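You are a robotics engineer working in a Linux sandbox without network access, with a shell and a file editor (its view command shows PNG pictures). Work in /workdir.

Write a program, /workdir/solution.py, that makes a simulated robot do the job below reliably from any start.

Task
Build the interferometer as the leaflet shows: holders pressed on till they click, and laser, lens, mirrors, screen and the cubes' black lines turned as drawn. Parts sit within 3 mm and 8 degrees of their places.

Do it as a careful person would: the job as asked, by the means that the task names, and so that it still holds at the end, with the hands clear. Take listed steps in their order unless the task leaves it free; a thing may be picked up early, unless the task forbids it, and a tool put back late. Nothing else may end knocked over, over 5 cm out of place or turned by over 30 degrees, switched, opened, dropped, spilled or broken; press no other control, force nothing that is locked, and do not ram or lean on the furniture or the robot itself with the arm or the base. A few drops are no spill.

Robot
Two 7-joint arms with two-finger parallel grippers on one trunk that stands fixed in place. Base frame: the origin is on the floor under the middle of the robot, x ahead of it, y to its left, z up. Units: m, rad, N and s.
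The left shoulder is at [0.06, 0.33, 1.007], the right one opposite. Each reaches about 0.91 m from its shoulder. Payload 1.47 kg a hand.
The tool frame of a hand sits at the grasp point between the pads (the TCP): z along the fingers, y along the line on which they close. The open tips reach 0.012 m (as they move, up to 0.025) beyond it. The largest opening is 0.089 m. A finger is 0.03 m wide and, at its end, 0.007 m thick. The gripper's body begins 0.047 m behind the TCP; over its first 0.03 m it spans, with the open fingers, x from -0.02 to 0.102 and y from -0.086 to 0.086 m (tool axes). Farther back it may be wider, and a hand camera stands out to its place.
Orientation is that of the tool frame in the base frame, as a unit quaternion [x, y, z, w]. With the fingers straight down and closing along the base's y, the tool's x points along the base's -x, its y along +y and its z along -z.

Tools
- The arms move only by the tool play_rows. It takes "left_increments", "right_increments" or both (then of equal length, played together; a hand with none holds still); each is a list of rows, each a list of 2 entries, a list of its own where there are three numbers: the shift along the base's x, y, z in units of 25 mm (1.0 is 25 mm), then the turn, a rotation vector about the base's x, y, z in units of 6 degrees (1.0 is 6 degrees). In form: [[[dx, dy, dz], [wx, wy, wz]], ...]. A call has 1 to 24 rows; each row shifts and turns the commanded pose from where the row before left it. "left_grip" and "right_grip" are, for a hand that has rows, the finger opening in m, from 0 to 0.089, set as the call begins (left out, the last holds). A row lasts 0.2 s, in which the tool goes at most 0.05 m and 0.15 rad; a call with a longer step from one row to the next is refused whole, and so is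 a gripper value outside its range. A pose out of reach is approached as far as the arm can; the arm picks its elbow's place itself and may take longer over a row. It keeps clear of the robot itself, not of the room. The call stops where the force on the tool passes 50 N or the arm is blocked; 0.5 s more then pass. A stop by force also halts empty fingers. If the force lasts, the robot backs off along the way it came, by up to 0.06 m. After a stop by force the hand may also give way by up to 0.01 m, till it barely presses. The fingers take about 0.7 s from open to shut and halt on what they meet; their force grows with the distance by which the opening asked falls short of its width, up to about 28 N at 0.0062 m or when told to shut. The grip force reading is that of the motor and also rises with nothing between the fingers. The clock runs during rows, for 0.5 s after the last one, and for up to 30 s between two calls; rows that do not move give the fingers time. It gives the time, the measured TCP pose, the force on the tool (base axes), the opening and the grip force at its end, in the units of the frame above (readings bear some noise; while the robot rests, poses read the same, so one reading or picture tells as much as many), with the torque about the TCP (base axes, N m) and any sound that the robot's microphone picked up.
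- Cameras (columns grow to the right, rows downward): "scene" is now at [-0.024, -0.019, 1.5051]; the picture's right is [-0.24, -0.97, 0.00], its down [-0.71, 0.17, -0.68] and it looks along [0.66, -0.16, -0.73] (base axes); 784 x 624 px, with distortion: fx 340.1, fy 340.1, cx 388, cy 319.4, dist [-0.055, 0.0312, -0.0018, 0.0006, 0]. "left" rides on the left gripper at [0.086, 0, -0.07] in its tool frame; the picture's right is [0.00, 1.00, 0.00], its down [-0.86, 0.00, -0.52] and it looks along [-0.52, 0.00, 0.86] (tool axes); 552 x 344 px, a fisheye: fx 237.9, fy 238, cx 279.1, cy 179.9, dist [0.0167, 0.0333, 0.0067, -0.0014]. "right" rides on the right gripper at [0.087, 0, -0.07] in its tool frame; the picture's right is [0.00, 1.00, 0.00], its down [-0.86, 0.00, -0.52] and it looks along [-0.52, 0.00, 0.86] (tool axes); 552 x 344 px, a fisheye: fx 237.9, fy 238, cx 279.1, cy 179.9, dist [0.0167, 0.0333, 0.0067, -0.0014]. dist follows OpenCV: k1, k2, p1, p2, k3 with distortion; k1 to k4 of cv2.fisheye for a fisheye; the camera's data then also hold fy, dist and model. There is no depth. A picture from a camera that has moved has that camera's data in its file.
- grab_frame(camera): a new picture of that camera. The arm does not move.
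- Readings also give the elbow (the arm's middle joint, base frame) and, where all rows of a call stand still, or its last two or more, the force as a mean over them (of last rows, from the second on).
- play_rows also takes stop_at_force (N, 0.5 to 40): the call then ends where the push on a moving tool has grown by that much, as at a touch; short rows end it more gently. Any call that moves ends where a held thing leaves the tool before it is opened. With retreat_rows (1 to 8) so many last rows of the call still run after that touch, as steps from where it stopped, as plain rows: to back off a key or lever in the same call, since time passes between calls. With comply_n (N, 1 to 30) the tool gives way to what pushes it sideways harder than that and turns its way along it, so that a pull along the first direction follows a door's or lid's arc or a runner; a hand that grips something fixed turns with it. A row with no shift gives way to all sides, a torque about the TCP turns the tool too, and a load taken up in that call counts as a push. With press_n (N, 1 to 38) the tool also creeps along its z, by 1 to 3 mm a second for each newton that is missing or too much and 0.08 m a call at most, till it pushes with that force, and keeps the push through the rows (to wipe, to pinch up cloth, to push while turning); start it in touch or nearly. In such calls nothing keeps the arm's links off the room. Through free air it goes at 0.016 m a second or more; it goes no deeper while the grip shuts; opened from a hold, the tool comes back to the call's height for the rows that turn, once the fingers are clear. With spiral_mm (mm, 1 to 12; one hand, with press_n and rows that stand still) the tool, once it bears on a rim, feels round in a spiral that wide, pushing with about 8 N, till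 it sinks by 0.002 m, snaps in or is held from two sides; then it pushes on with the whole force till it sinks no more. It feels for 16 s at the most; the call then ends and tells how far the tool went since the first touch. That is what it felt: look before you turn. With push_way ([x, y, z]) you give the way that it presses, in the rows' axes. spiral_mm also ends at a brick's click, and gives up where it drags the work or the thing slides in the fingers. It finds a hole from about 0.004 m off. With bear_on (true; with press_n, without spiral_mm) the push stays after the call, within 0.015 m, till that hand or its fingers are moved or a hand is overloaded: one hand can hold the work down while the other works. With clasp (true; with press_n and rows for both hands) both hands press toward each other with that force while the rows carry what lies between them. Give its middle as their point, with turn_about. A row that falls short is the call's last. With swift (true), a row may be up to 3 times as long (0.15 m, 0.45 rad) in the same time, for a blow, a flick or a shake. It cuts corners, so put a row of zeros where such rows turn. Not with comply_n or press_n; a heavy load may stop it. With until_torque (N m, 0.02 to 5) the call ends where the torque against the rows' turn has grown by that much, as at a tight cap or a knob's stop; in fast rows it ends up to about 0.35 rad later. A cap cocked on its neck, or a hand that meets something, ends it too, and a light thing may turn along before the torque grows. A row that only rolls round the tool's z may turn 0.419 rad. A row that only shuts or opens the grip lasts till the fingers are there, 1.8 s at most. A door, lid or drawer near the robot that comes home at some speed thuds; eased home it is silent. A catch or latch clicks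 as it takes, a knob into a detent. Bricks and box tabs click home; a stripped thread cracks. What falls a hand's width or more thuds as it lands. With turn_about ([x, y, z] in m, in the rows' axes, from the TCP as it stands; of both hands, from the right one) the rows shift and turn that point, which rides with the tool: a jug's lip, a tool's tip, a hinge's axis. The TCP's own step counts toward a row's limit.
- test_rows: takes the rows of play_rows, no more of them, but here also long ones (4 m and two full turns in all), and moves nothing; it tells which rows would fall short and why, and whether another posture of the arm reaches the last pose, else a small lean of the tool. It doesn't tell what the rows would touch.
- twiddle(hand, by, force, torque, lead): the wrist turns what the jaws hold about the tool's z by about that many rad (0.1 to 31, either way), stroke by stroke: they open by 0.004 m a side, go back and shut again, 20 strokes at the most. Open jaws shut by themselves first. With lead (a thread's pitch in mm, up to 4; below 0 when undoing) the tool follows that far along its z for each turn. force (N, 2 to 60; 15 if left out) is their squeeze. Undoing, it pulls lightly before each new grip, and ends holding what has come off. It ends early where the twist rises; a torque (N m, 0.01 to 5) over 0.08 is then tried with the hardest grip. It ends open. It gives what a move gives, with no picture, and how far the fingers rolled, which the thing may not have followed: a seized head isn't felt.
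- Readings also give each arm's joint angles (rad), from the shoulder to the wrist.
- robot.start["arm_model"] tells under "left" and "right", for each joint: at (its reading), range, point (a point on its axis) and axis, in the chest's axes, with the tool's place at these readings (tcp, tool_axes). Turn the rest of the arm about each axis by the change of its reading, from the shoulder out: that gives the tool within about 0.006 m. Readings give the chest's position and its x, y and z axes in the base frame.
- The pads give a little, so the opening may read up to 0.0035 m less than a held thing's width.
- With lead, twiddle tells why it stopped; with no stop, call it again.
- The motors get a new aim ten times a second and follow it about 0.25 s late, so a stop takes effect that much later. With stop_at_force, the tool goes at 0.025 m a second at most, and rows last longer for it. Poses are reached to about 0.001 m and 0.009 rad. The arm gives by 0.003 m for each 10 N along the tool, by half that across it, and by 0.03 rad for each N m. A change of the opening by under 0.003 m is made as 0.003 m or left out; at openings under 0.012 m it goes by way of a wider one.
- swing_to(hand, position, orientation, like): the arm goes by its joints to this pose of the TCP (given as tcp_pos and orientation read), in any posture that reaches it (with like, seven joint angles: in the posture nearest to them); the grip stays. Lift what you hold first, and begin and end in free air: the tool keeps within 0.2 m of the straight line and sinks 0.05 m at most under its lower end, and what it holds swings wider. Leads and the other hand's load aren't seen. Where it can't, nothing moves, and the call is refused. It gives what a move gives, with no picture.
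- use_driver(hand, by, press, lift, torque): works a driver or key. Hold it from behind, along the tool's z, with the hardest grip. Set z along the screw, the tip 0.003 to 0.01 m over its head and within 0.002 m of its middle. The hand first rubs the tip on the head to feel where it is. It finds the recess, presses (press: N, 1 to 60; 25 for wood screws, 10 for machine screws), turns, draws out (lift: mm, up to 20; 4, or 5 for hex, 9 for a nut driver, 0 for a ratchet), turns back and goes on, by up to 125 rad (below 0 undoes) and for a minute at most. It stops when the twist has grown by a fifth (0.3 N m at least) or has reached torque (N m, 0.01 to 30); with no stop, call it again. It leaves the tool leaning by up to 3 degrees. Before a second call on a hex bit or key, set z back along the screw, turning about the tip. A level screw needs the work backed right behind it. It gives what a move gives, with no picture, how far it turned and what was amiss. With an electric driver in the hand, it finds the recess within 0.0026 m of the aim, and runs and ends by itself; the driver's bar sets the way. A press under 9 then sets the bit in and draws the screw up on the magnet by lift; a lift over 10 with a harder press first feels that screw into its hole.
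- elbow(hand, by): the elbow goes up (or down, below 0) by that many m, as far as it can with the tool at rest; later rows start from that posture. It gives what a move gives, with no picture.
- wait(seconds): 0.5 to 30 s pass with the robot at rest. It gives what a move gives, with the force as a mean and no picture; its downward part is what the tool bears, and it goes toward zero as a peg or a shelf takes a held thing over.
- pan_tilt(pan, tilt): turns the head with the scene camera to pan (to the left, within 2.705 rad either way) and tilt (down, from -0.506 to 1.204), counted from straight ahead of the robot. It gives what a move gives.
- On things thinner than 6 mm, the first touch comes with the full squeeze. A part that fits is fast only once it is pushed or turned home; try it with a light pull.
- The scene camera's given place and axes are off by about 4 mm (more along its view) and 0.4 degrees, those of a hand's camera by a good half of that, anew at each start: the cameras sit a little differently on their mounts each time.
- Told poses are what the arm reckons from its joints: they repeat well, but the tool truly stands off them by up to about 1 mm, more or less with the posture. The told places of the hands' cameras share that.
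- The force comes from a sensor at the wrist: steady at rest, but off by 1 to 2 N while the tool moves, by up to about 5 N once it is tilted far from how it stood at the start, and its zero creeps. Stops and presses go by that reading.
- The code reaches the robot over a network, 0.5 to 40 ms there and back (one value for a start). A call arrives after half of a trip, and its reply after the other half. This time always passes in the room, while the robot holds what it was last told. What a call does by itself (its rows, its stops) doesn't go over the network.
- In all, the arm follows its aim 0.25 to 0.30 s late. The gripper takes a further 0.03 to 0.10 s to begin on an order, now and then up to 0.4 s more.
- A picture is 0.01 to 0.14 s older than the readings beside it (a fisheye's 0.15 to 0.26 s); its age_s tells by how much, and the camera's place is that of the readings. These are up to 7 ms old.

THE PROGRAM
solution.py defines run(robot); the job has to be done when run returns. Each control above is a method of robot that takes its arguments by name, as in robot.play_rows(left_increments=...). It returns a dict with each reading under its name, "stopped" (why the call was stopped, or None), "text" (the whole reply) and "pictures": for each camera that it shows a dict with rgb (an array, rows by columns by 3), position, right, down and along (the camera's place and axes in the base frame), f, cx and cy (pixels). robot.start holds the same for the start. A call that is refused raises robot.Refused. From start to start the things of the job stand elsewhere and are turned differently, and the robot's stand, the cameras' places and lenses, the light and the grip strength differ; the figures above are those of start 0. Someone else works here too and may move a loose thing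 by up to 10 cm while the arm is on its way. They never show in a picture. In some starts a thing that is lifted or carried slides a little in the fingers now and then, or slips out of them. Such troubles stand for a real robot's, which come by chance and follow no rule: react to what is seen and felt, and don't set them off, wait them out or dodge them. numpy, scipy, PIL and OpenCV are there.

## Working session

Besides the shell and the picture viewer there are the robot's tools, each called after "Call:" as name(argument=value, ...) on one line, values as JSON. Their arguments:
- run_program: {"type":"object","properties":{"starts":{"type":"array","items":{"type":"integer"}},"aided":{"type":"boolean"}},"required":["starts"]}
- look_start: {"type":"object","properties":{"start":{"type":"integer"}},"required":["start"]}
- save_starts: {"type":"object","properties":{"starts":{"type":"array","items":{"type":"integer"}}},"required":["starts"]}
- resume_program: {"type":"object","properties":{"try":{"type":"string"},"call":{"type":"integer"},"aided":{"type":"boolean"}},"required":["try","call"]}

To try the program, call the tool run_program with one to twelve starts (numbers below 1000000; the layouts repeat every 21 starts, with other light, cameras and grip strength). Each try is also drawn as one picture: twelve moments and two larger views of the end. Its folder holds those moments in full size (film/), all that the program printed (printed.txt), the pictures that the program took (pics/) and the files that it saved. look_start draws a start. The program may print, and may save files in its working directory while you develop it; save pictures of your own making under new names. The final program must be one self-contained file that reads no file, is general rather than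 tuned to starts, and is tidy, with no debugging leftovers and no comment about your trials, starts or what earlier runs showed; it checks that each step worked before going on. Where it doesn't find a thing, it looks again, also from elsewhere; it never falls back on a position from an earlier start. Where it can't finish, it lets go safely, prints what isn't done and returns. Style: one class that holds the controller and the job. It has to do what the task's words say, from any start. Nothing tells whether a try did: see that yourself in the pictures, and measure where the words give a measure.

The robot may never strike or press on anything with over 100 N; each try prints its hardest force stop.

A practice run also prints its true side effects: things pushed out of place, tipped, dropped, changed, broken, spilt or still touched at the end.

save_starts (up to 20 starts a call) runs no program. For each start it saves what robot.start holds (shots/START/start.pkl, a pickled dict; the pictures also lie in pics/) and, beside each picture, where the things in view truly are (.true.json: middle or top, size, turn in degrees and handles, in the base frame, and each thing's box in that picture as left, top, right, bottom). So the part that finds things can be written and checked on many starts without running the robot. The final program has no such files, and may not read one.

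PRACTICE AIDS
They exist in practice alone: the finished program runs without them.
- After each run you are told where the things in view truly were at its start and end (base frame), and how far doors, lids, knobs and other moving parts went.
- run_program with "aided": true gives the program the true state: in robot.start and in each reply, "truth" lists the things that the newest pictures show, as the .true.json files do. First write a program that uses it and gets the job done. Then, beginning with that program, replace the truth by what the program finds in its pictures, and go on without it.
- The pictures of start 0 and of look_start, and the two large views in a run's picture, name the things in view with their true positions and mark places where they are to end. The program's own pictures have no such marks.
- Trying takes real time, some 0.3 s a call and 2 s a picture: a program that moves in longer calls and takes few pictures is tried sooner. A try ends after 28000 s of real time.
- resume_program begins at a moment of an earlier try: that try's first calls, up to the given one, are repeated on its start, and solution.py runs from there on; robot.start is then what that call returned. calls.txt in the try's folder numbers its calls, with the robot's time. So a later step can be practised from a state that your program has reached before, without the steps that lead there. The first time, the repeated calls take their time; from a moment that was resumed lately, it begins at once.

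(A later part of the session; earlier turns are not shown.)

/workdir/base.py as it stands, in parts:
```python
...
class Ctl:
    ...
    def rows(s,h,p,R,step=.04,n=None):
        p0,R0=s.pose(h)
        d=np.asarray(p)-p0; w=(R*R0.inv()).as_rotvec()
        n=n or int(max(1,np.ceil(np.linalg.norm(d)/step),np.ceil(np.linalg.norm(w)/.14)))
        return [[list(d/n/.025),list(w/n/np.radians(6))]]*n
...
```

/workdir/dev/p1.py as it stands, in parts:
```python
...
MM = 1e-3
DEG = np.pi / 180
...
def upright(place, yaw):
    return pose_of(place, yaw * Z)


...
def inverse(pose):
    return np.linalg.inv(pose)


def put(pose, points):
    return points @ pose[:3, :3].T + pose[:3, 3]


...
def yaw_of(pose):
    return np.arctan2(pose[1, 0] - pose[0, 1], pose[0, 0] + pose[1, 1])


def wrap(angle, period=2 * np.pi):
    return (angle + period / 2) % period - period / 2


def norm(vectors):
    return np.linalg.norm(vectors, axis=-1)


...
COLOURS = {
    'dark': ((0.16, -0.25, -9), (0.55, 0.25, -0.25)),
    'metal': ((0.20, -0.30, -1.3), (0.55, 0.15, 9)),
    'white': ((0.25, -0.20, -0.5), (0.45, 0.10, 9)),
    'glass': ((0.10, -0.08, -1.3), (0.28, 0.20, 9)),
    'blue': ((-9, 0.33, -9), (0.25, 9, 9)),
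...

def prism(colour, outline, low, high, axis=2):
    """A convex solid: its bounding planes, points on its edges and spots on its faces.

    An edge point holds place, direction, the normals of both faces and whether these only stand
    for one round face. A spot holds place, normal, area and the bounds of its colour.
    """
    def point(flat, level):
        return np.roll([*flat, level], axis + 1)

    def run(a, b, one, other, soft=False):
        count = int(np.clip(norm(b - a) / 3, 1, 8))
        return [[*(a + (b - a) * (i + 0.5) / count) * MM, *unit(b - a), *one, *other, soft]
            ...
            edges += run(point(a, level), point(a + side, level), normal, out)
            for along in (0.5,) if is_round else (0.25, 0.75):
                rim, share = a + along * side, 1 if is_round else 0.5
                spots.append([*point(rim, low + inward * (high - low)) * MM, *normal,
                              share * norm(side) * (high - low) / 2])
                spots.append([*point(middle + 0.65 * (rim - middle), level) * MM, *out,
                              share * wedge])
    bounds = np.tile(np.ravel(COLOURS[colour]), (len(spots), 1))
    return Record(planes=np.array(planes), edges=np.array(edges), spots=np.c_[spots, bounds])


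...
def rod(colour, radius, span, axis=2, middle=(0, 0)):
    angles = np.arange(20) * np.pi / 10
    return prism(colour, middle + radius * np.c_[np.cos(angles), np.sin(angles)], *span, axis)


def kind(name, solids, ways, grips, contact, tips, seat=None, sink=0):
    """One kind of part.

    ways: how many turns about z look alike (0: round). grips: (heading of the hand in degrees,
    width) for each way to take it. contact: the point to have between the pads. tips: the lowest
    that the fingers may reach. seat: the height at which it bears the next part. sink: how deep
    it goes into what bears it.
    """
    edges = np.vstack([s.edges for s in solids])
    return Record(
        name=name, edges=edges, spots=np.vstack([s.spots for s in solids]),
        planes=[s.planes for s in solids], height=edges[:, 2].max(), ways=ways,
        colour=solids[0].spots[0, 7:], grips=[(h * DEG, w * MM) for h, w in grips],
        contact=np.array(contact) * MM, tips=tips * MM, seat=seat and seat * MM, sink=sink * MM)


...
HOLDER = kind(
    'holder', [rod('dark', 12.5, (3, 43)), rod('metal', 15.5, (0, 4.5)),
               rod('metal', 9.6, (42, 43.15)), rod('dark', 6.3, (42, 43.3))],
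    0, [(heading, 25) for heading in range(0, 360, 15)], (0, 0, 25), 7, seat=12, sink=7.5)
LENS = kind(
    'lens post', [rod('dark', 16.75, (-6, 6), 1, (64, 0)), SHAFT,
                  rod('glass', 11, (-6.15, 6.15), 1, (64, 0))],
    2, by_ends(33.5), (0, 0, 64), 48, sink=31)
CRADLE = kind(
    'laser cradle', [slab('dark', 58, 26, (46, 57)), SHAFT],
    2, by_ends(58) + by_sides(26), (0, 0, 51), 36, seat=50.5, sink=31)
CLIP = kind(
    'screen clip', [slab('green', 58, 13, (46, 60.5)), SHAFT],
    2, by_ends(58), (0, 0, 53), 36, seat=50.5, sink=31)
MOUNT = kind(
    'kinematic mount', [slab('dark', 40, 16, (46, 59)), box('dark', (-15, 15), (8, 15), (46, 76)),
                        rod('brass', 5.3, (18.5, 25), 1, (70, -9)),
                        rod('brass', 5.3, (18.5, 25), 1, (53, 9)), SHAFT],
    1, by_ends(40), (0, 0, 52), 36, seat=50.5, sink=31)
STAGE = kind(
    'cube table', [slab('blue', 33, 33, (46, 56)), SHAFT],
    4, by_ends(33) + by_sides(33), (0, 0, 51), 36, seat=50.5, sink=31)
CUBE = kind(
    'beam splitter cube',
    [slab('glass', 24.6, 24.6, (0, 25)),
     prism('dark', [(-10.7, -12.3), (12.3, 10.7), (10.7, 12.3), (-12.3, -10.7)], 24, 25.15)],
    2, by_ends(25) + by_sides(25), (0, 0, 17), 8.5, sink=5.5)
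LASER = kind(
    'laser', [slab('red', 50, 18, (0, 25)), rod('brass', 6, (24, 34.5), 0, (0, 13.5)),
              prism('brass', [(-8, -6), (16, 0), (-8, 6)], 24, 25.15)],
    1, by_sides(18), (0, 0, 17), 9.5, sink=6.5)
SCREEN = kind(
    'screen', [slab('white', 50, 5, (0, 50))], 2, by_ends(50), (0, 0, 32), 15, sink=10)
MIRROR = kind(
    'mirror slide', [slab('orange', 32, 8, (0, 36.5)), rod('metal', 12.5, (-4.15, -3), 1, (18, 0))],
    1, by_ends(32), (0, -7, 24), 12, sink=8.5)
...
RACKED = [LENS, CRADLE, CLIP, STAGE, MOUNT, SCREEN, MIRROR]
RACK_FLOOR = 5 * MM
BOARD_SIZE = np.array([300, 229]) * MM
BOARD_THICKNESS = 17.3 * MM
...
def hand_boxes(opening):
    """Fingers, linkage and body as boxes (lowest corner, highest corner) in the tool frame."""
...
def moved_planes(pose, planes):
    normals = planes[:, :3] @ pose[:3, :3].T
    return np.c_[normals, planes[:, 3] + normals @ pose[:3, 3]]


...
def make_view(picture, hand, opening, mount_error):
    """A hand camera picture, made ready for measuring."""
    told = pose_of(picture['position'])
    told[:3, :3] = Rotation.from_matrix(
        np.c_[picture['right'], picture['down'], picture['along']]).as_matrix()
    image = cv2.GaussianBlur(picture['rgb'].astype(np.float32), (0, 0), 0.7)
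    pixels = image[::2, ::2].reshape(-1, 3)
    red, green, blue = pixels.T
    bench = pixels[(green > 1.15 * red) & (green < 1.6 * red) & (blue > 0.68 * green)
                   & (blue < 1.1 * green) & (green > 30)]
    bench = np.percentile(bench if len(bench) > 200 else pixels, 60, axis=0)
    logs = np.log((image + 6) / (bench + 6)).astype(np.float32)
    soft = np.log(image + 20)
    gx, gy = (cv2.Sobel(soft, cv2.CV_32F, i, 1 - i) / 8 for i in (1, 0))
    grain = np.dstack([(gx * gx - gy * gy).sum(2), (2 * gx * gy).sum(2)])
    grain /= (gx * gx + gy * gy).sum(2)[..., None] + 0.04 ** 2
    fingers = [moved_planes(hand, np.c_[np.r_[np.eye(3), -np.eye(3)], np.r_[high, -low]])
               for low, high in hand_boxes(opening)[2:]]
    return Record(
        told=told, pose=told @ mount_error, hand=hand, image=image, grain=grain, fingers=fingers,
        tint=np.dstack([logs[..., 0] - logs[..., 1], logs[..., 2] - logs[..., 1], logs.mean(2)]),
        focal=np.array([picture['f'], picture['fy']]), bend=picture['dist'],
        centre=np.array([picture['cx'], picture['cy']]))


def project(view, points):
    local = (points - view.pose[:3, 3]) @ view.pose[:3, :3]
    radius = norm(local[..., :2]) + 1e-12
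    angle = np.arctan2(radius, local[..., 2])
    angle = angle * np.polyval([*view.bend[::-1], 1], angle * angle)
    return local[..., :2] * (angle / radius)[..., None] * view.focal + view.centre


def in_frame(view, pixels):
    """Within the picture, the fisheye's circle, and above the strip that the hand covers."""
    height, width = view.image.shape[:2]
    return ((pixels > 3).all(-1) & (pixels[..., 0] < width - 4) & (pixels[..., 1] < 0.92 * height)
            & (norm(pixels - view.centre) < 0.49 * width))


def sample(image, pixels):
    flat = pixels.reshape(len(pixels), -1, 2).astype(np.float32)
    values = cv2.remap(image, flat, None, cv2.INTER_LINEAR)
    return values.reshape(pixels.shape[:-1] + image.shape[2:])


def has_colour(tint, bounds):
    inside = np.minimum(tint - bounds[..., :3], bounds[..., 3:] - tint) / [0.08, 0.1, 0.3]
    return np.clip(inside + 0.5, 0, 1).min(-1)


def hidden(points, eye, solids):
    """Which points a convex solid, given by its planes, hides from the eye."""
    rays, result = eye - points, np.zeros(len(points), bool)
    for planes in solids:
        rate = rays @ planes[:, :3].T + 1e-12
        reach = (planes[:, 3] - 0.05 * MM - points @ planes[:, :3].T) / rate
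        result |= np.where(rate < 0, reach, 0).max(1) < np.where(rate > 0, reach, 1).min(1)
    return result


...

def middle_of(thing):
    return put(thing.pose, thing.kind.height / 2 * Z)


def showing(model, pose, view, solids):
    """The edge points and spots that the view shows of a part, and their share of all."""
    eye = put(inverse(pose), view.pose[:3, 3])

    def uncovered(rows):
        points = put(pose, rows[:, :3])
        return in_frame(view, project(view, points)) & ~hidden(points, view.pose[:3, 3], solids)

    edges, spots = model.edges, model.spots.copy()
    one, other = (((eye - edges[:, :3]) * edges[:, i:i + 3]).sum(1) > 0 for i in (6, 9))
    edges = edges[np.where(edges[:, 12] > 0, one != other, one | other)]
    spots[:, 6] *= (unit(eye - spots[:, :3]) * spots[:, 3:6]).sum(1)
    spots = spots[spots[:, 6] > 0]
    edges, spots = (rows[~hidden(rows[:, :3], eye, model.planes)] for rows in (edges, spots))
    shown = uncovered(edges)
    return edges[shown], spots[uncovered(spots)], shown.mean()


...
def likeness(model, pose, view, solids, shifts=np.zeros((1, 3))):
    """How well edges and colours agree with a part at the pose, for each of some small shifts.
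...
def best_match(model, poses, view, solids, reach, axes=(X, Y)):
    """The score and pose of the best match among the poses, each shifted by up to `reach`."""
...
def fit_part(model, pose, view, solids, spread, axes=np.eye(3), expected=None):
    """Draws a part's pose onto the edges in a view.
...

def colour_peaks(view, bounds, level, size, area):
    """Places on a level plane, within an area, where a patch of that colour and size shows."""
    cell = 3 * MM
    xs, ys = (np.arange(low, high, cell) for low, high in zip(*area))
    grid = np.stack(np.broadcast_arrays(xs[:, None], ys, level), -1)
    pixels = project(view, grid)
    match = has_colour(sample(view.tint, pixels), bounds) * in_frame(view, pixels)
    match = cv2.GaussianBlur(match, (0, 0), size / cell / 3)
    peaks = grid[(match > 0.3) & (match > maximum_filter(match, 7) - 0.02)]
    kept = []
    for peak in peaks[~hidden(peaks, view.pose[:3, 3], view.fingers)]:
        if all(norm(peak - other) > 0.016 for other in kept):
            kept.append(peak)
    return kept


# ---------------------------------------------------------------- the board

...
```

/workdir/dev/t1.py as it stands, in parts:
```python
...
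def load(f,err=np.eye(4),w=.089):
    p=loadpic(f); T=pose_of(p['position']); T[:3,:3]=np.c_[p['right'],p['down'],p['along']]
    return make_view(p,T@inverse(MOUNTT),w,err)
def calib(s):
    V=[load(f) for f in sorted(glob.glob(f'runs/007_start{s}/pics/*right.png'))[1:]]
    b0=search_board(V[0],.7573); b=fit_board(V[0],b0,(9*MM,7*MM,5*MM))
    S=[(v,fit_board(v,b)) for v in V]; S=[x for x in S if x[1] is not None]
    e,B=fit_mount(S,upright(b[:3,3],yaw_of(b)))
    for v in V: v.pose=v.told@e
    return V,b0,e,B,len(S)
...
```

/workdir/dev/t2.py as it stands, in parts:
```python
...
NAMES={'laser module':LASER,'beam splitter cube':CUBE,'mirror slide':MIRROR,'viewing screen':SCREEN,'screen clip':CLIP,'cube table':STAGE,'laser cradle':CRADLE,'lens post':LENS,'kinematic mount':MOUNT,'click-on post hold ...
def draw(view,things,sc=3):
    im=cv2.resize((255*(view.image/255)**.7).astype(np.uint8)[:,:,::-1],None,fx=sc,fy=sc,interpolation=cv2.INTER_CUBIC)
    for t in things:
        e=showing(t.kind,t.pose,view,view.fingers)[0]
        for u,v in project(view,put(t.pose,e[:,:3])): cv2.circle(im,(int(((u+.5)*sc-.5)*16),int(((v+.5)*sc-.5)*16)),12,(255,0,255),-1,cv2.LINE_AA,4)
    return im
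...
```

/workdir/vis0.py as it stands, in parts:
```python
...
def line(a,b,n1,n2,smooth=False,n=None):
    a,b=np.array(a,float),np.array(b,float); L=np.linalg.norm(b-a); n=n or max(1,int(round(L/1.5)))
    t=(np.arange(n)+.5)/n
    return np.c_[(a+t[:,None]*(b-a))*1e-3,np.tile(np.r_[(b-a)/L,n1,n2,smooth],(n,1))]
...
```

View /workdir/v/a.png

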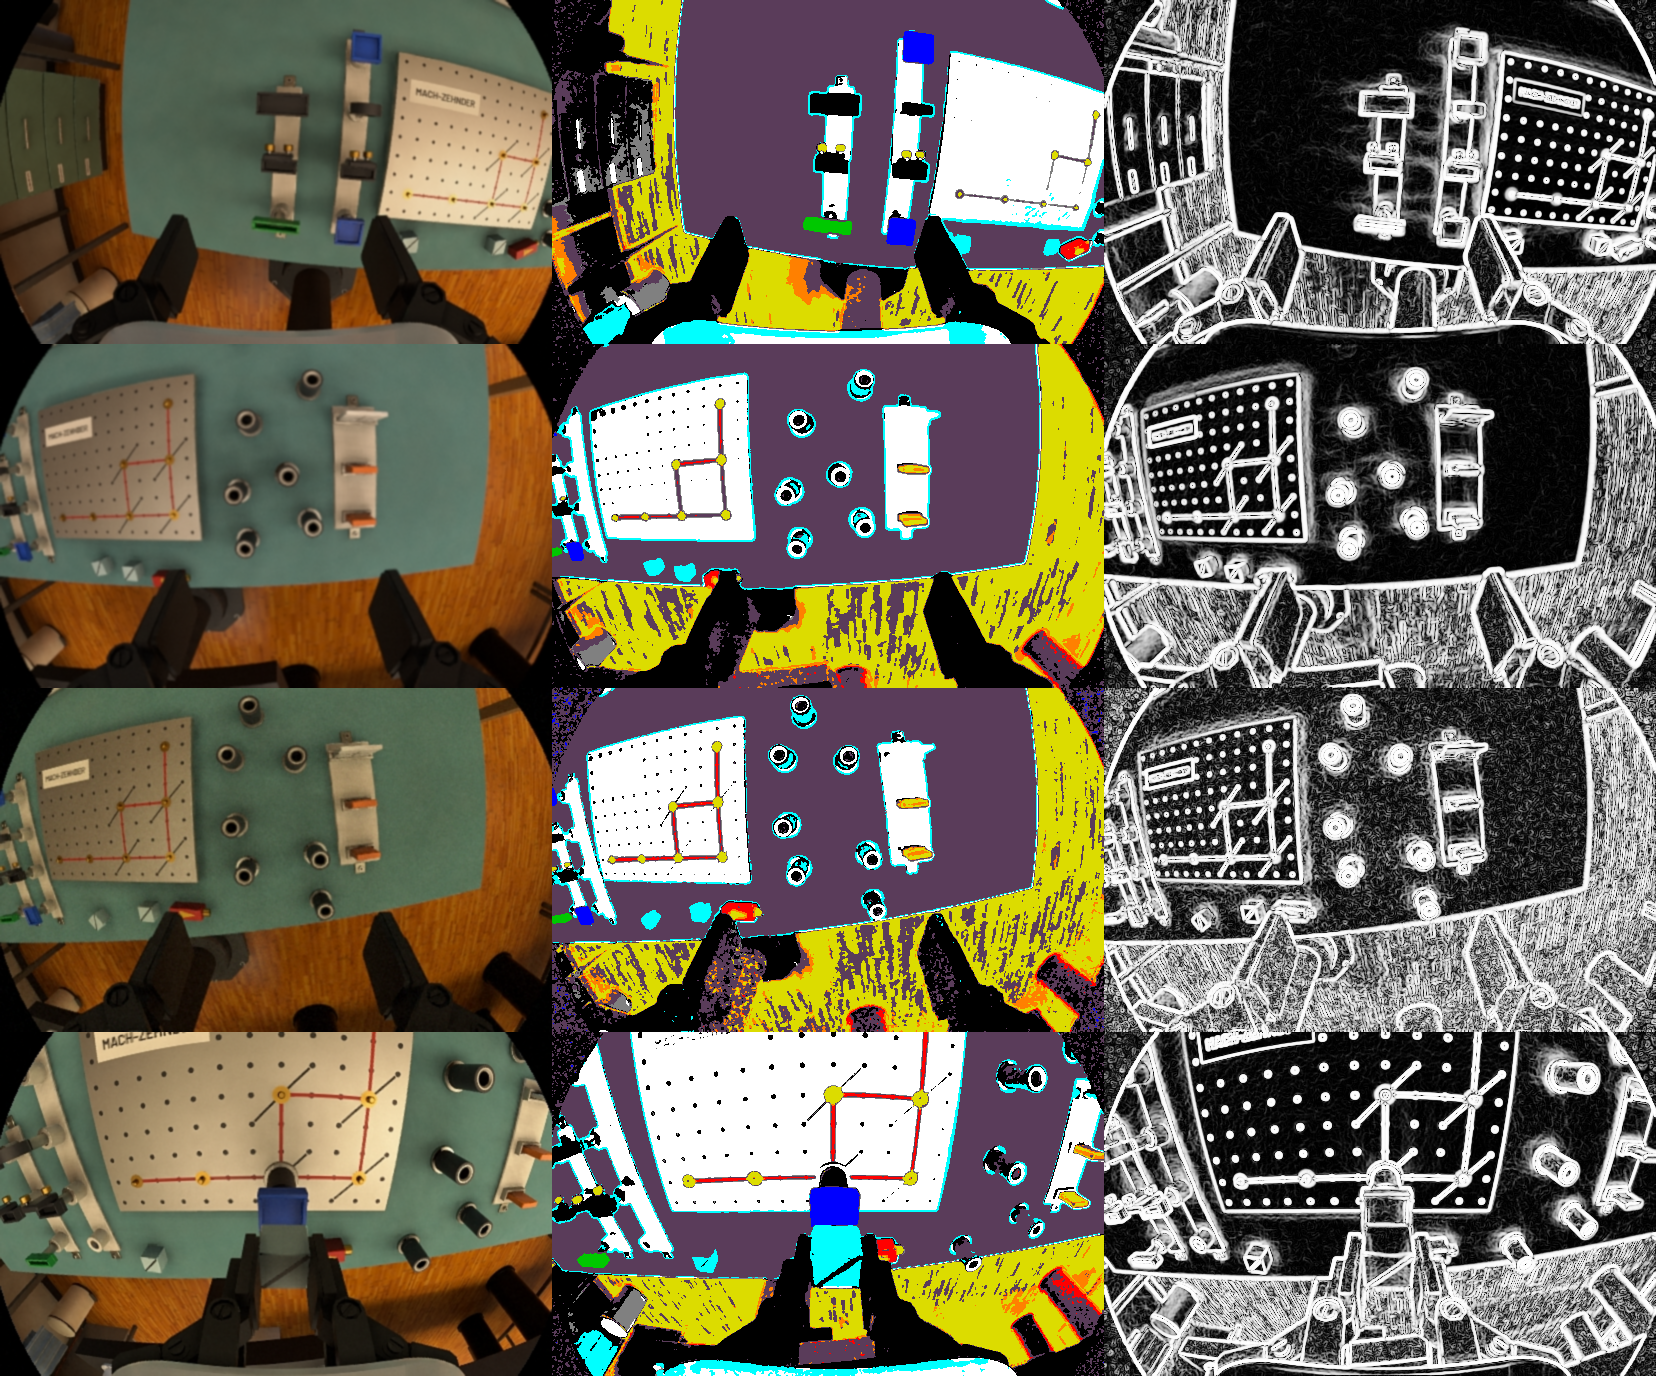

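```bash
cd /workdir && python3 - <<'E'
import re
s=open('dev/p1.py').read()
s=s.replace("""    'dark': ((0.16, -0.25, -9), (0.55, 0.25, -0.25)),
""","""    'bench': ((-0.08, -0.12, -1), (0.08, 0.12, 0.5)),
    'black': ((-0.05, -0.30, -9), (0.60, 0.30, -0.45)),
    'dark': ((0.16, -0.25, -9), (0.55, 0.25, -0.25)),
""")
s=s.replace("'glass': ((0.10, -0.08, -1.3), (0.28, 0.20, 9))","'glass': ((0.07, -0.08, -1.3), (0.28, 0.20, 9))")
s=s.replace("rod('dark', 12.5, (3, 43))","rod('black', 12.5, (3, 43))").replace("rod('dark', 6.3, (42, 43.3))","rod('black', 6.3, (42, 43.3))")
s=s.replace("+ 0.04 ** 2","+ 0.06 ** 2")
s=s.replace("""    return Record(planes=np.array(planes), edges=np.array(edges), spots=np.c_[spots, bounds])""",
"""    return Record(planes=np.resize(planes, (FACETS + 2, 4)), edges=np.array(edges),
                  spots=np.c_[spots, bounds])""")
s=s.replace("""    angles = np.arange(20) * np.pi / 10
""","""    angles = np.arange(FACETS) * 2 * np.pi / FACETS
""")
s=s.replace("""}


def prism(""","""}
FACETS = 20


def prism(""")
s=s.replace("planes=[s.planes for s in solids]","planes=np.array([s.planes for s in solids])")
s=s.replace("""    normals = planes[:, :3] @ pose[:3, :3].T
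    return np.c_[normals, planes[:, 3] + normals @ pose[:3, 3]]""","""    normals = planes[..., :3] @ pose[:3, :3].T
    return np.dstack([normals, planes[..., 3] + normals @ pose[:3, 3]])""")
s=s.replace("""    fingers = [moved_planes(hand, np.c_[np.r_[np.eye(3), -np.eye(3)], np.r_[high, -low]])
               for low, high in hand_boxes(opening)[2:]]
""","""    fingers = moved_planes(hand, np.array([np.c_[np.r_[np.eye(3), -np.eye(3)], np.r_[high, -low]]
                                           for low, high in hand_boxes(opening)[2:]]))
""")
a=s.index("def hidden("); b=s.index("def middle_of")
s=s[:a]+'''def hidden(points, eye, blinds):
    """Which points are hidden from the eye by groups of convex solids, given by their planes."""
    result = np.zeros(len(points), bool)
    for planes in blinds:
        normals = planes[..., :3].transpose(1, 0, 2)
        depth = normals @ points.T
        rate = (normals @ eye)[..., None] - depth + 1e-12
        reach = (planes[..., 3].T[..., None] - 0.05 * MM - depth) / rate
        result |= (np.where(rate < 0, reach, 0).max(0) < np.where(rate > 0, reach, 1).min(0)).any(0)
    return result


def blinds_for(view, things, place):
    """The solids of the fingers and of those things that may hide a place."""
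    eye = view.pose[:3, 3]
    sight = eye + np.linspace(0, 1, 20)[:, None] * (place - eye)
    return [view.fingers] + [moved_planes(thing.pose, thing.kind.planes) for thing in things
                             if norm(sight - middle_of(thing)).min() < 0.065]


def shows(view, points):
    flat = points.reshape(-1, 3)
    clear = in_frame(view, project(view, flat)) & ~hidden(flat, view.pose[:3, 3], [view.fingers])
    return clear.reshape(points.shape[:-1])


'''+s[b:]
s=s.replace("hidden(rows[:, :3], eye, model.planes)","hidden(rows[:, :3], eye, [model.planes])")
a=s.index("def showing("); s=s[:a]+s[a:].replace("solids","blinds")
a=s.index("def colour_peaks("); b=s.index("# ---------------------------------------------------------------- the board")
s=s[:a]+s[b:]
open('dev/p1.py','w').write(s)
E
cat > dev/p2.py <<'E'


# ---------------------------------------------------------------- the parts

STANDING = (6, 6, 0.5, 0.3, 0.3, 8)
WORKSPACE = np.stack(np.meshgrid(np.arange(0.35, 1.0, 3 * MM), np.arange(-0.85, 0.35, 3 * MM), 0.0,
                                 indexing='ij'), -1)[:, :, 0]


def colour_map(views, bounds, points):
    """How well the views that show these points agree that they have a colour."""
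    total, count = np.zeros((2,) + points.shape[:-1])
    for view in views:
        clear = shows(view, points)
        total += clear * has_colour(sample(view.tint, project(view, points)), bounds)
        count += clear
    return total / np.maximum(count, 1)


def bench_outline(views, level):
    """The corners of the table's top, as far as it lies in the workspace."""
    top = colour_map(views, np.ravel(COLOURS['bench']), WORKSPACE + level * Z)
    _, labels, stats, _ = cv2.connectedComponentsWithStats(np.uint8(cv2.blur(top, (3, 3)) > 0.5))
    large = (labels > 0) & (stats[labels, cv2.CC_STAT_AREA] > 1000)
    return cv2.convexHull(np.float32(WORKSPACE[large][:, :2]))


def colour_peaks(views, bounds, level):
    """Places on a level where a patch of a colour shows, the clearest first."""
    points = WORKSPACE + level * Z
    match = cv2.GaussianBlur(colour_map(views, bounds, points), (0, 0), 1.3)
    peaks = (match > 0.3) & (match > maximum_filter(match, 7) - 0.02)
    kept = np.zeros((0, 3))
    for peak in points[peaks][np.argsort(-match[peaks])]:
        if (norm(kept - peak) > 0.016).all():
            kept = np.vstack([kept, peak])
    return kept


def turns_of(model, step=10 * DEG):
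    return np.arange(0, 2 * np.pi / model.ways - 1e-6, step) if model.ways else [0.0]


def locate(model, poses, view, things, reach, spread=STANDING):
    """The best match near the given poses, drawn onto the edges: its score and pose."""
    blinds = blinds_for(view, things, put(poses[0], model.contact))
    score, pose = best_match(model, poses, view, blinds, reach)
    if score < 0.2:
        return score, pose
    pose = fit_part(model, pose, view, blinds, spread)
    score = likeness(model, pose, view, blinds)
    return (0.0 if score is None else score[0]), pose


def search_parts(model, views, floor, things, allowed):
    """What looks like a kind of part standing on a floor at allowed places, the best first."""
    def free(place, others):
        return all(norm((place - other.pose[:3, 3])[:2]) > 0.028 for other in others)

    found = []
    for peak in colour_peaks(views, model.colour, floor + model.contact[2]):
        seen_in = [view for view in views if shows(view, peak[None])[0]]
        if not (seen_in and allowed(peak) and free(peak, things)):
            continue
        seen_in.sort(key=lambda view: norm(view.pose[:3, 3] - peak) / shows(
            view, peak + 0.025 * np.array([0 * X, X, Y, -X, -Y])).mean() ** 2)
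        poses = [upright((*peak[:2], floor), yaw) for yaw in turns_of(model)]
        score, pose = locate(model, poses, seen_in[0], things, 0.014)
        others = [best_match(model, [pose], view, blinds_for(view, things, peak), 1.5 * MM)[0]
                  for view in seen_in[1:4]]
        found.append(Record(kind=model, pose=pose, score=np.mean([score, score] + others)))
    kept = []
    for part in sorted(found, key=lambda part: -part.score):
        if free(part.pose[:3, 3], things + kept):
            kept.append(part)
    return kept
E
python3 - <<'E'
s=open('/workdir/dev/t2.py').read()
s=s.replace("view,view.fingers)[0]","view,[view.fingers])[0]")
s=s[:s.index("    area=((")]+'''    hull=bench_outline(V,bench); things=[]; line=[]; t00=time.time()
    def allowed(p):
        return cv2.pointPolygonTest(hull,(float(p[0]),float(p[1])),True)>-.005 and (np.abs(put(inverse(B),p)[:2])>BOARD_SIZE/2).any()
    for k,n in((STAGE,2),(CLIP,1),(LASER,1),(MIRROR,2),(CUBE,2),(CRADLE,1),(MOUNT,2),(HOLDER,7),(LENS,1),(SCREEN,1)):
        t0=time.time()
        F=search_parts(k,V,bench+(RACK_FLOOR if k in RACKED else 0),things,allowed); things+=F[:n]
        out=[]
        for j,f in enumerate(F[:n+1]):
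            p=f.pose; t=min([t for t in tr if NAMES[t['name']] is k],key=lambda t:norm(p[:2,3]-t['centre'][:2]))
            d=(put(p,np.array({MOUNT.name:(0,8.5,0),LASER.name:(5,0,0)}.get(k.name,(0,0,0)))*MM)[:2]-t['centre'][:2])/MM; a=wrap(yaw_of(p)/DEG-t['yaw'],360/max(k.ways,1))
            bad=(norm(d)>3 or abs(a)>4) and k is not HOLDER and j<n
            if k is HOLDER and j not in(0,6,7): continue
            out.append(('<' if j==n else '')+'%.2f'%f.score+('(%.0f,%.0f,%.0f)'%(*d,a) if bad else ''))
        line.append(k.name[-5:]+' '+' '.join(out))
    print(s,'%.0fs'%(time.time()-t00),' | '.join(line))
    cv2.imwrite(f'v/s{s}.png',draw(V[0],things))
'''
open('/workdir/dev/t2.py','w').write(s)
E
(python3 dev/t2.py 21 22 23 24 25 26 > v/o1.txt 2>&1 &  python3 dev/t2.py 27 28 29 30 31 32 > v/o2.txt 2>&1; wait); cat v/o1.txt v/o2.txt
```

```text
21 43s table 0.72 0.66 |  clip 0.65 | laser 0.61 | slide 0.64(164,-262,-169) 0.63 <0.50 |  cube 0.57 0.51 <0.37 | radle 0.71 <0.35 | mount 0.46 0.46 <0.35 | older 0.75 0.54 <0.28 |  post 0.66 <0.44 | creen 0.71 <0.69
22 41s table 0.70 0.62 |  clip 0.69 | laser 0.68 <0.07 | slide 0.66(-2,-1,-4) 0.58(-1,-1,179) <0.52 |  cube 0.56 0.52 <0.26 | radle 0.70 <0.32 | mount 0.51 0.45 <0.28 | older 0.71 0.59 <0.18 |  post 0.60 <0.31 | creen 0.71 <0.64
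23 47s table 0.66 0.64 |  clip 0.64 | laser 0.66 | slide 0.60 0.54(159,-252,102) <0.49 |  cube 0.52 0.49 <0.45 | radle 0.71 <0.37 | mount 0.51 0.45 <0.29 | older 0.65 0.55 <0.20 |  post 0.65 <0.37 | creen 0.73(-2,3,3) <0.73
24 33s table 0.72 0.68 |  clip 0.66 | laser 0.68 <0.05 | slide 0.79(311,-215,112) 0.70 <0.64 |  cube 0.53 0.47 <0.32 | radle 0.75 <0.33 | mount 0.50 0.40 <0.24 | older 0.69 0.50 <0.30 |  post 0.66 <0.39 | creen 0.77(191,197,3) <0.70
25 41s table 0.71 0.67 |  clip 0.65 | laser 0.67 | slide 0.62(177,-256,105) 0.58 <0.52 |  cube 0.53 0.50 <0.24 | radle 0.74 <0.62 | mount 0.50(306,-531,-36) 0.48 <0.42 | older 0.72 0.50 <0.29 |  post 0.60 <0.32 | creen 0.64(244,22,52) <0.63
26 36s table 0.72 0.64 |  clip 0.66 | laser 0.70 <0.05 | slide 0.66 0.64 <0.43 |  cube 0.53 0.51 <0.31 | radle 0.77 <0.49 | mount 0.49 0.40 <0.35 | older 0.69 0.62 <0.37 |  post 0.67 <0.54 | creen 0.68 <0.67
27 38s table 0.73 0.68 |  clip 0.65 | laser 0.73 | slide 0.73 0.65 <0.56 |  cube 0.60 0.49 <0.25 | radle 0.77 <0.30 | mount 0.50 0.43 <0.27 | older 0.71 0.54 <0.25 |  post 0.74 <0.34 | creen 0.79(-2,-2,6) <0.70
28 44s table 0.76 0.67 |  clip 0.61 | laser 0.66 | slide 0.72 0.69(177,-240,14) <0.66 |  cube 0.54 0.46 <0.36 | radle 0.71 <0.33 | mount 0.50 0.44 <0.26 | older 0.72 0.52 <0.20 |  post 0.62 <0.34 | creen 0.68(233,244,81) <0.67
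29 38s table 0.74 0.65 |  clip 0.62 | laser 0.65 | slide 0.80(290,-239,113) 0.61 <0.54 |  cube 0.53 0.52 <0.27 | radle 0.77 <0.35 | mount 0.49 0.43 <0.32 | older 0.66 0.58 <0.29 |  post 0.72 <0.36 | creen 0.64 <0.64
30 45s table 0.72 0.63 |  clip 0.65 | laser 0.64 <0.10 | slide 0.61 0.51(100,957,-149) <0.48 |  cube 0.50 0.50 <0.44 | radle 0.82 <0.48 | mount 0.43 0.41 <0.27 | older 0.62 0.53 <0.26 |  post 0.68 <0.55 | creen 0.69 <0.66
31 45s table 0.73 0.64 |  clip 0.62 | laser 0.71 <0.05 | slide 0.63 0.51 <0.48 |  cube 0.56 0.52 <0.23 | radle 0.73 <0.48 | mount 0.45 0.41 <0.34 | older 0.67 0.51 <0.27 |  post 0.71 <0.33 | creen 0.71(271,197,55) <0.70
32 37s table 0.71 0.64 |  clip 0.67 | laser 0.64 <0.08 | slide 0.65 0.56 <0.42 |  cube 0.58 0.51 <0.32 | radle 0.78 <0.32 | mount 0.47 0.43 <0.32 | older 0.73 0.57 <0.33 |  post 0.70 <0.57 | creen 0.70 <0.67
```

```bash
cd /workdir && python3 - <<'E'
s=open('dev/t2.py').read()
s=s.replace(">-.005 and (np.abs(put(inverse(B),p)[:2])>BOARD_SIZE/2).any()",">.008 and (np.abs(put(inverse(B),p)[:2])>BOARD_SIZE/2).any() and (k is not SCREEN or min(norm((p-t.pose[:3,3])[:2]) for t in things if t.kind is MIRROR)<.1)")
open('dev/t2.py','w').write(s)
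s=open('dev/p2.py').read()
s=s.replace("""        found.append(Record(kind=model, pose=pose, score=np.mean([score, score] + others)))""","""        found.append(Record(kind=model, pose=pose, score=np.mean([score] + (others or [0.2]))))""")
open('dev/p2.py','w').write(s)
E
export OMP_NUM_THREADS=1 OPENBLAS_NUM_THREADS=1; (python3 dev/t2.py 21 22 23 24 25 26 > v/o1.txt 2>&1 &  python3 dev/t2.py 27 28 29 30 31 32 > v/o2.txt 2>&1; wait); cat v/o1.txt v/o2.txt; cd dev; cd ..; python3 -m cProfile -s cumtime dev/t2.py 21 | grep -E "p1.py|string" | head -14
```

```text
21 26s table 0.70 0.67 |  clip 0.64 | laser 0.61 | slide 0.59 0.47 <0.37 |  cube 0.57 0.49 <0.39 | radle 0.68 <0.35 | mount 0.46 0.46 <0.27 | older 0.78 0.49 <0.19 |  post 0.65 <0.32 | creen 0.70 <0.57
22 22s table 0.68 0.62 |  clip 0.67 | laser 0.68 | slide 0.67(-2,-1,-4) 0.57(-1,-1,179) <0.36 |  cube 0.54 0.53 <0.23 | radle 0.67 <0.35 | mount 0.51 0.43 <0.26 | older 0.71 0.57 <0.13 |  post 0.61 <0.31 | creen 0.72 <0.60
23 26s table 0.65 0.64 |  clip 0.62 | laser 0.65 | slide 0.57 0.45(-1,1,-4) <0.26 |  cube 0.52 0.49 <0.49 | radle 0.70 <0.37 | mount 0.49 0.43 <0.25 | older 0.65 0.52 <0.20 |  post 0.65 <0.31 | creen 0.72(-2,3,3) <0.49
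24 25s table 0.68 0.66 |  clip 0.64 | laser 0.67 <0.13 | slide 0.69 0.62 <0.40 |  cube 0.53 0.47 <0.33 | radle 0.72 <0.31 | mount 0.48 0.38 <0.21 | older 0.69 0.45 <0.24 |  post 0.64 <0.29 | creen 0.70(1,1,-4) <0.47
25 26s table 0.69 0.64 |  clip 0.64 | laser 0.66 | slide 0.55 0.49(-1,1,5) <0.29 |  cube 0.54 0.48 <0.24 | radle 0.73 <0.41 | mount 0.47 0.41 <0.35 | older 0.70 0.45 <0.24 |  post 0.61 <0.23 | creen 0.39(-83,32,88) <0.31
26 23s table 0.70 0.62 |  clip 0.65 | laser 0.69 | slide 0.65 0.63 <0.33 |  cube 0.50 0.50 <0.30 | radle 0.74 <0.34 | mount 0.47 0.39 <0.28 | older 0.68 0.59 <0.22 |  post 0.64 <0.33 | creen 0.67 <0.45
27 26s table 0.70 0.67 |  clip 0.63 | laser 0.72 | slide 0.72 0.64 <0.50 |  cube 0.59 0.48 <0.22 | radle 0.74 <0.30 | mount 0.49 0.42 <0.24 | older 0.71 0.49 <0.11 |  post 0.70 <0.31 | creen 0.78(-2,-2,6) <0.39
28 24s table 0.73 0.66 |  clip 0.59 | laser 0.66 | slide 0.70 0.65 <0.48 |  cube 0.54 0.45 <0.35 | radle 0.70 <0.34 | mount 0.50 0.43 <0.23 | older 0.70 0.46 <0.12 |  post 0.62 <0.29 | creen 0.68(-1,-3,6) <0.55
29 20s table 0.71 0.64 |  clip 0.60 | laser 0.65 | slide 0.61 0.43 <0.27 |  cube 0.50 0.48 <0.26 | radle 0.74 <0.34 | mount 0.48 0.42 <0.21 | older 0.66 0.55 <0.25 |  post 0.68 <0.28 | creen 0.63 <0.41
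30 25s table 0.69 0.63 |  clip 0.64 | laser 0.62 | slide 0.58 0.46(-2,0,-4) <0.27 |  cube 0.50 0.49 <0.32 | radle 0.81 <0.34 | mount 0.44 0.40 <0.24 | older 0.60 0.36 <0.11 |  post 0.65 <0.33 | creen 0.67 <0.44
31 38s table 0.70 0.63 |  clip 0.61 | laser 0.69 <0.13 | slide 0.63 0.45 <0.24 |  cube 0.55 0.53 <0.21 | radle 0.70 <0.34 | mount 0.45 0.40 <0.27 | older 0.67 0.46 <0.23 |  post 0.67 <0.26 | creen 0.68 <0.50
32 28s table 0.69 0.62 |  clip 0.66 | laser 0.64 <0.12 | slide 0.62 0.54 <0.38 |  cube 0.58 0.52 <0.33 | radle 0.75 <0.31 | mount 0.46 0.41 <0.20 | older 0.70 0.54 <0.21 |  post 0.67 <0.31 | creen 0.67 <0.49
       10    0.046    0.005   31.939    3.194 <string>:55(search_parts)
      358    0.004    0.000   21.802    0.061 <string>:44(locate)
      957    0.073    0.000   20.708    0.022 p1.py:380(best_match)
     8416    0.715    0.000   20.546    0.002 p1.py:357(likeness)
    43328    8.514    0.000    9.878    0.000 p1.py:302(hidden)
       11    0.028    0.003    8.868    0.806 <string>:10(colour_map)
     6656    0.113    0.000    8.275    0.001 p1.py:322(shows)
       10    0.056    0.006    8.183    0.818 <string>:28(colour_peaks)
     8457    2.606    0.000    6.838    0.001 p1.py:297(has_colour)
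     9168    0.487    0.000    6.294    0.001 p1.py:332(showing)
    81955    2.438    0.000    5.370    0.000 p1.py:276(project)
    16780    2.437    0.000    4.323    0.000 p1.py:366(swept)
    18336    0.090    0.000    2.760    0.000 p1.py:336(uncovered)
    17624    0.083    0.000    2.477    0.000 p1.py:291(sample)
```

```bash
cd /workdir && cat > dev/t4.py <<'E'
from t2 import *
def crop(view,things,at,half=60,sc=4,gamma=.7):
    u,v=project(view,at).round().astype(int); im=draw(view,things,sc); im=cv2.copyMakeBorder(im,*[half*sc]*4,cv2.BORDER_CONSTANT)
    u=int(np.clip(u,0,551)); v=int(np.clip(v,0,343))
    return im[v*sc:(v+2*half)*sc,u*sc:(u+2*half)*sc]
if __name__=='__main__':
  ims=[]
  for s in (25,27,28,22):
    V,b0,e,B,n=calib(s); bench=B[2,3]-BOARD_THICKNESS
    tr=[t for t in json.load(open(f'shots/{s-21}/pics/000_scene.true.json'))['things'] if NAMES.get(t['name']) in (SCREEN,)]
    t=tr[0]; P=upright((*t['centre'][:2],bench+.005),t['yaw']*DEG); v=V[5]
    sc,p=locate(SCREEN,[upright(P[:3,3],y) for y in turns_of(SCREEN)],v,[],.014)
    print(s,sc,likeness(SCREEN,P,v,[v.fingers]),(p[:3,3]-P[:3,3])/MM,wrap(yaw_of(p)-yaw_of(P),np.pi)/DEG)
    ims.append(np.vstack([crop(v,x,P[:3,3]+.03*Z,36,6) for x in ([],[Record(kind=SCREEN,pose=p)],[Record(kind=SCREEN,pose=P)])]))
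  cv2.imwrite('v/a.png',np.hstack(ims))
E
python3 dev/t4.py
```

```text
25 0.6350140831914172 [0.66618126] [ 6.26908811  1.70564504 -0.00696943] -16.62669725705841
27 0.8112432493901266 [0.8686825] [-1.94646767 -1.74925097 -0.01625654] 6.316165973642381
28 0.6349598179925071 [0.70288193] [-0.9984531  -2.96386521 -0.00830012] 5.140555211765979
22 0.6812904586884432 [0.62569381] [-1.54835204  0.39732237 -0.00395128] 0.4081977838729374
```

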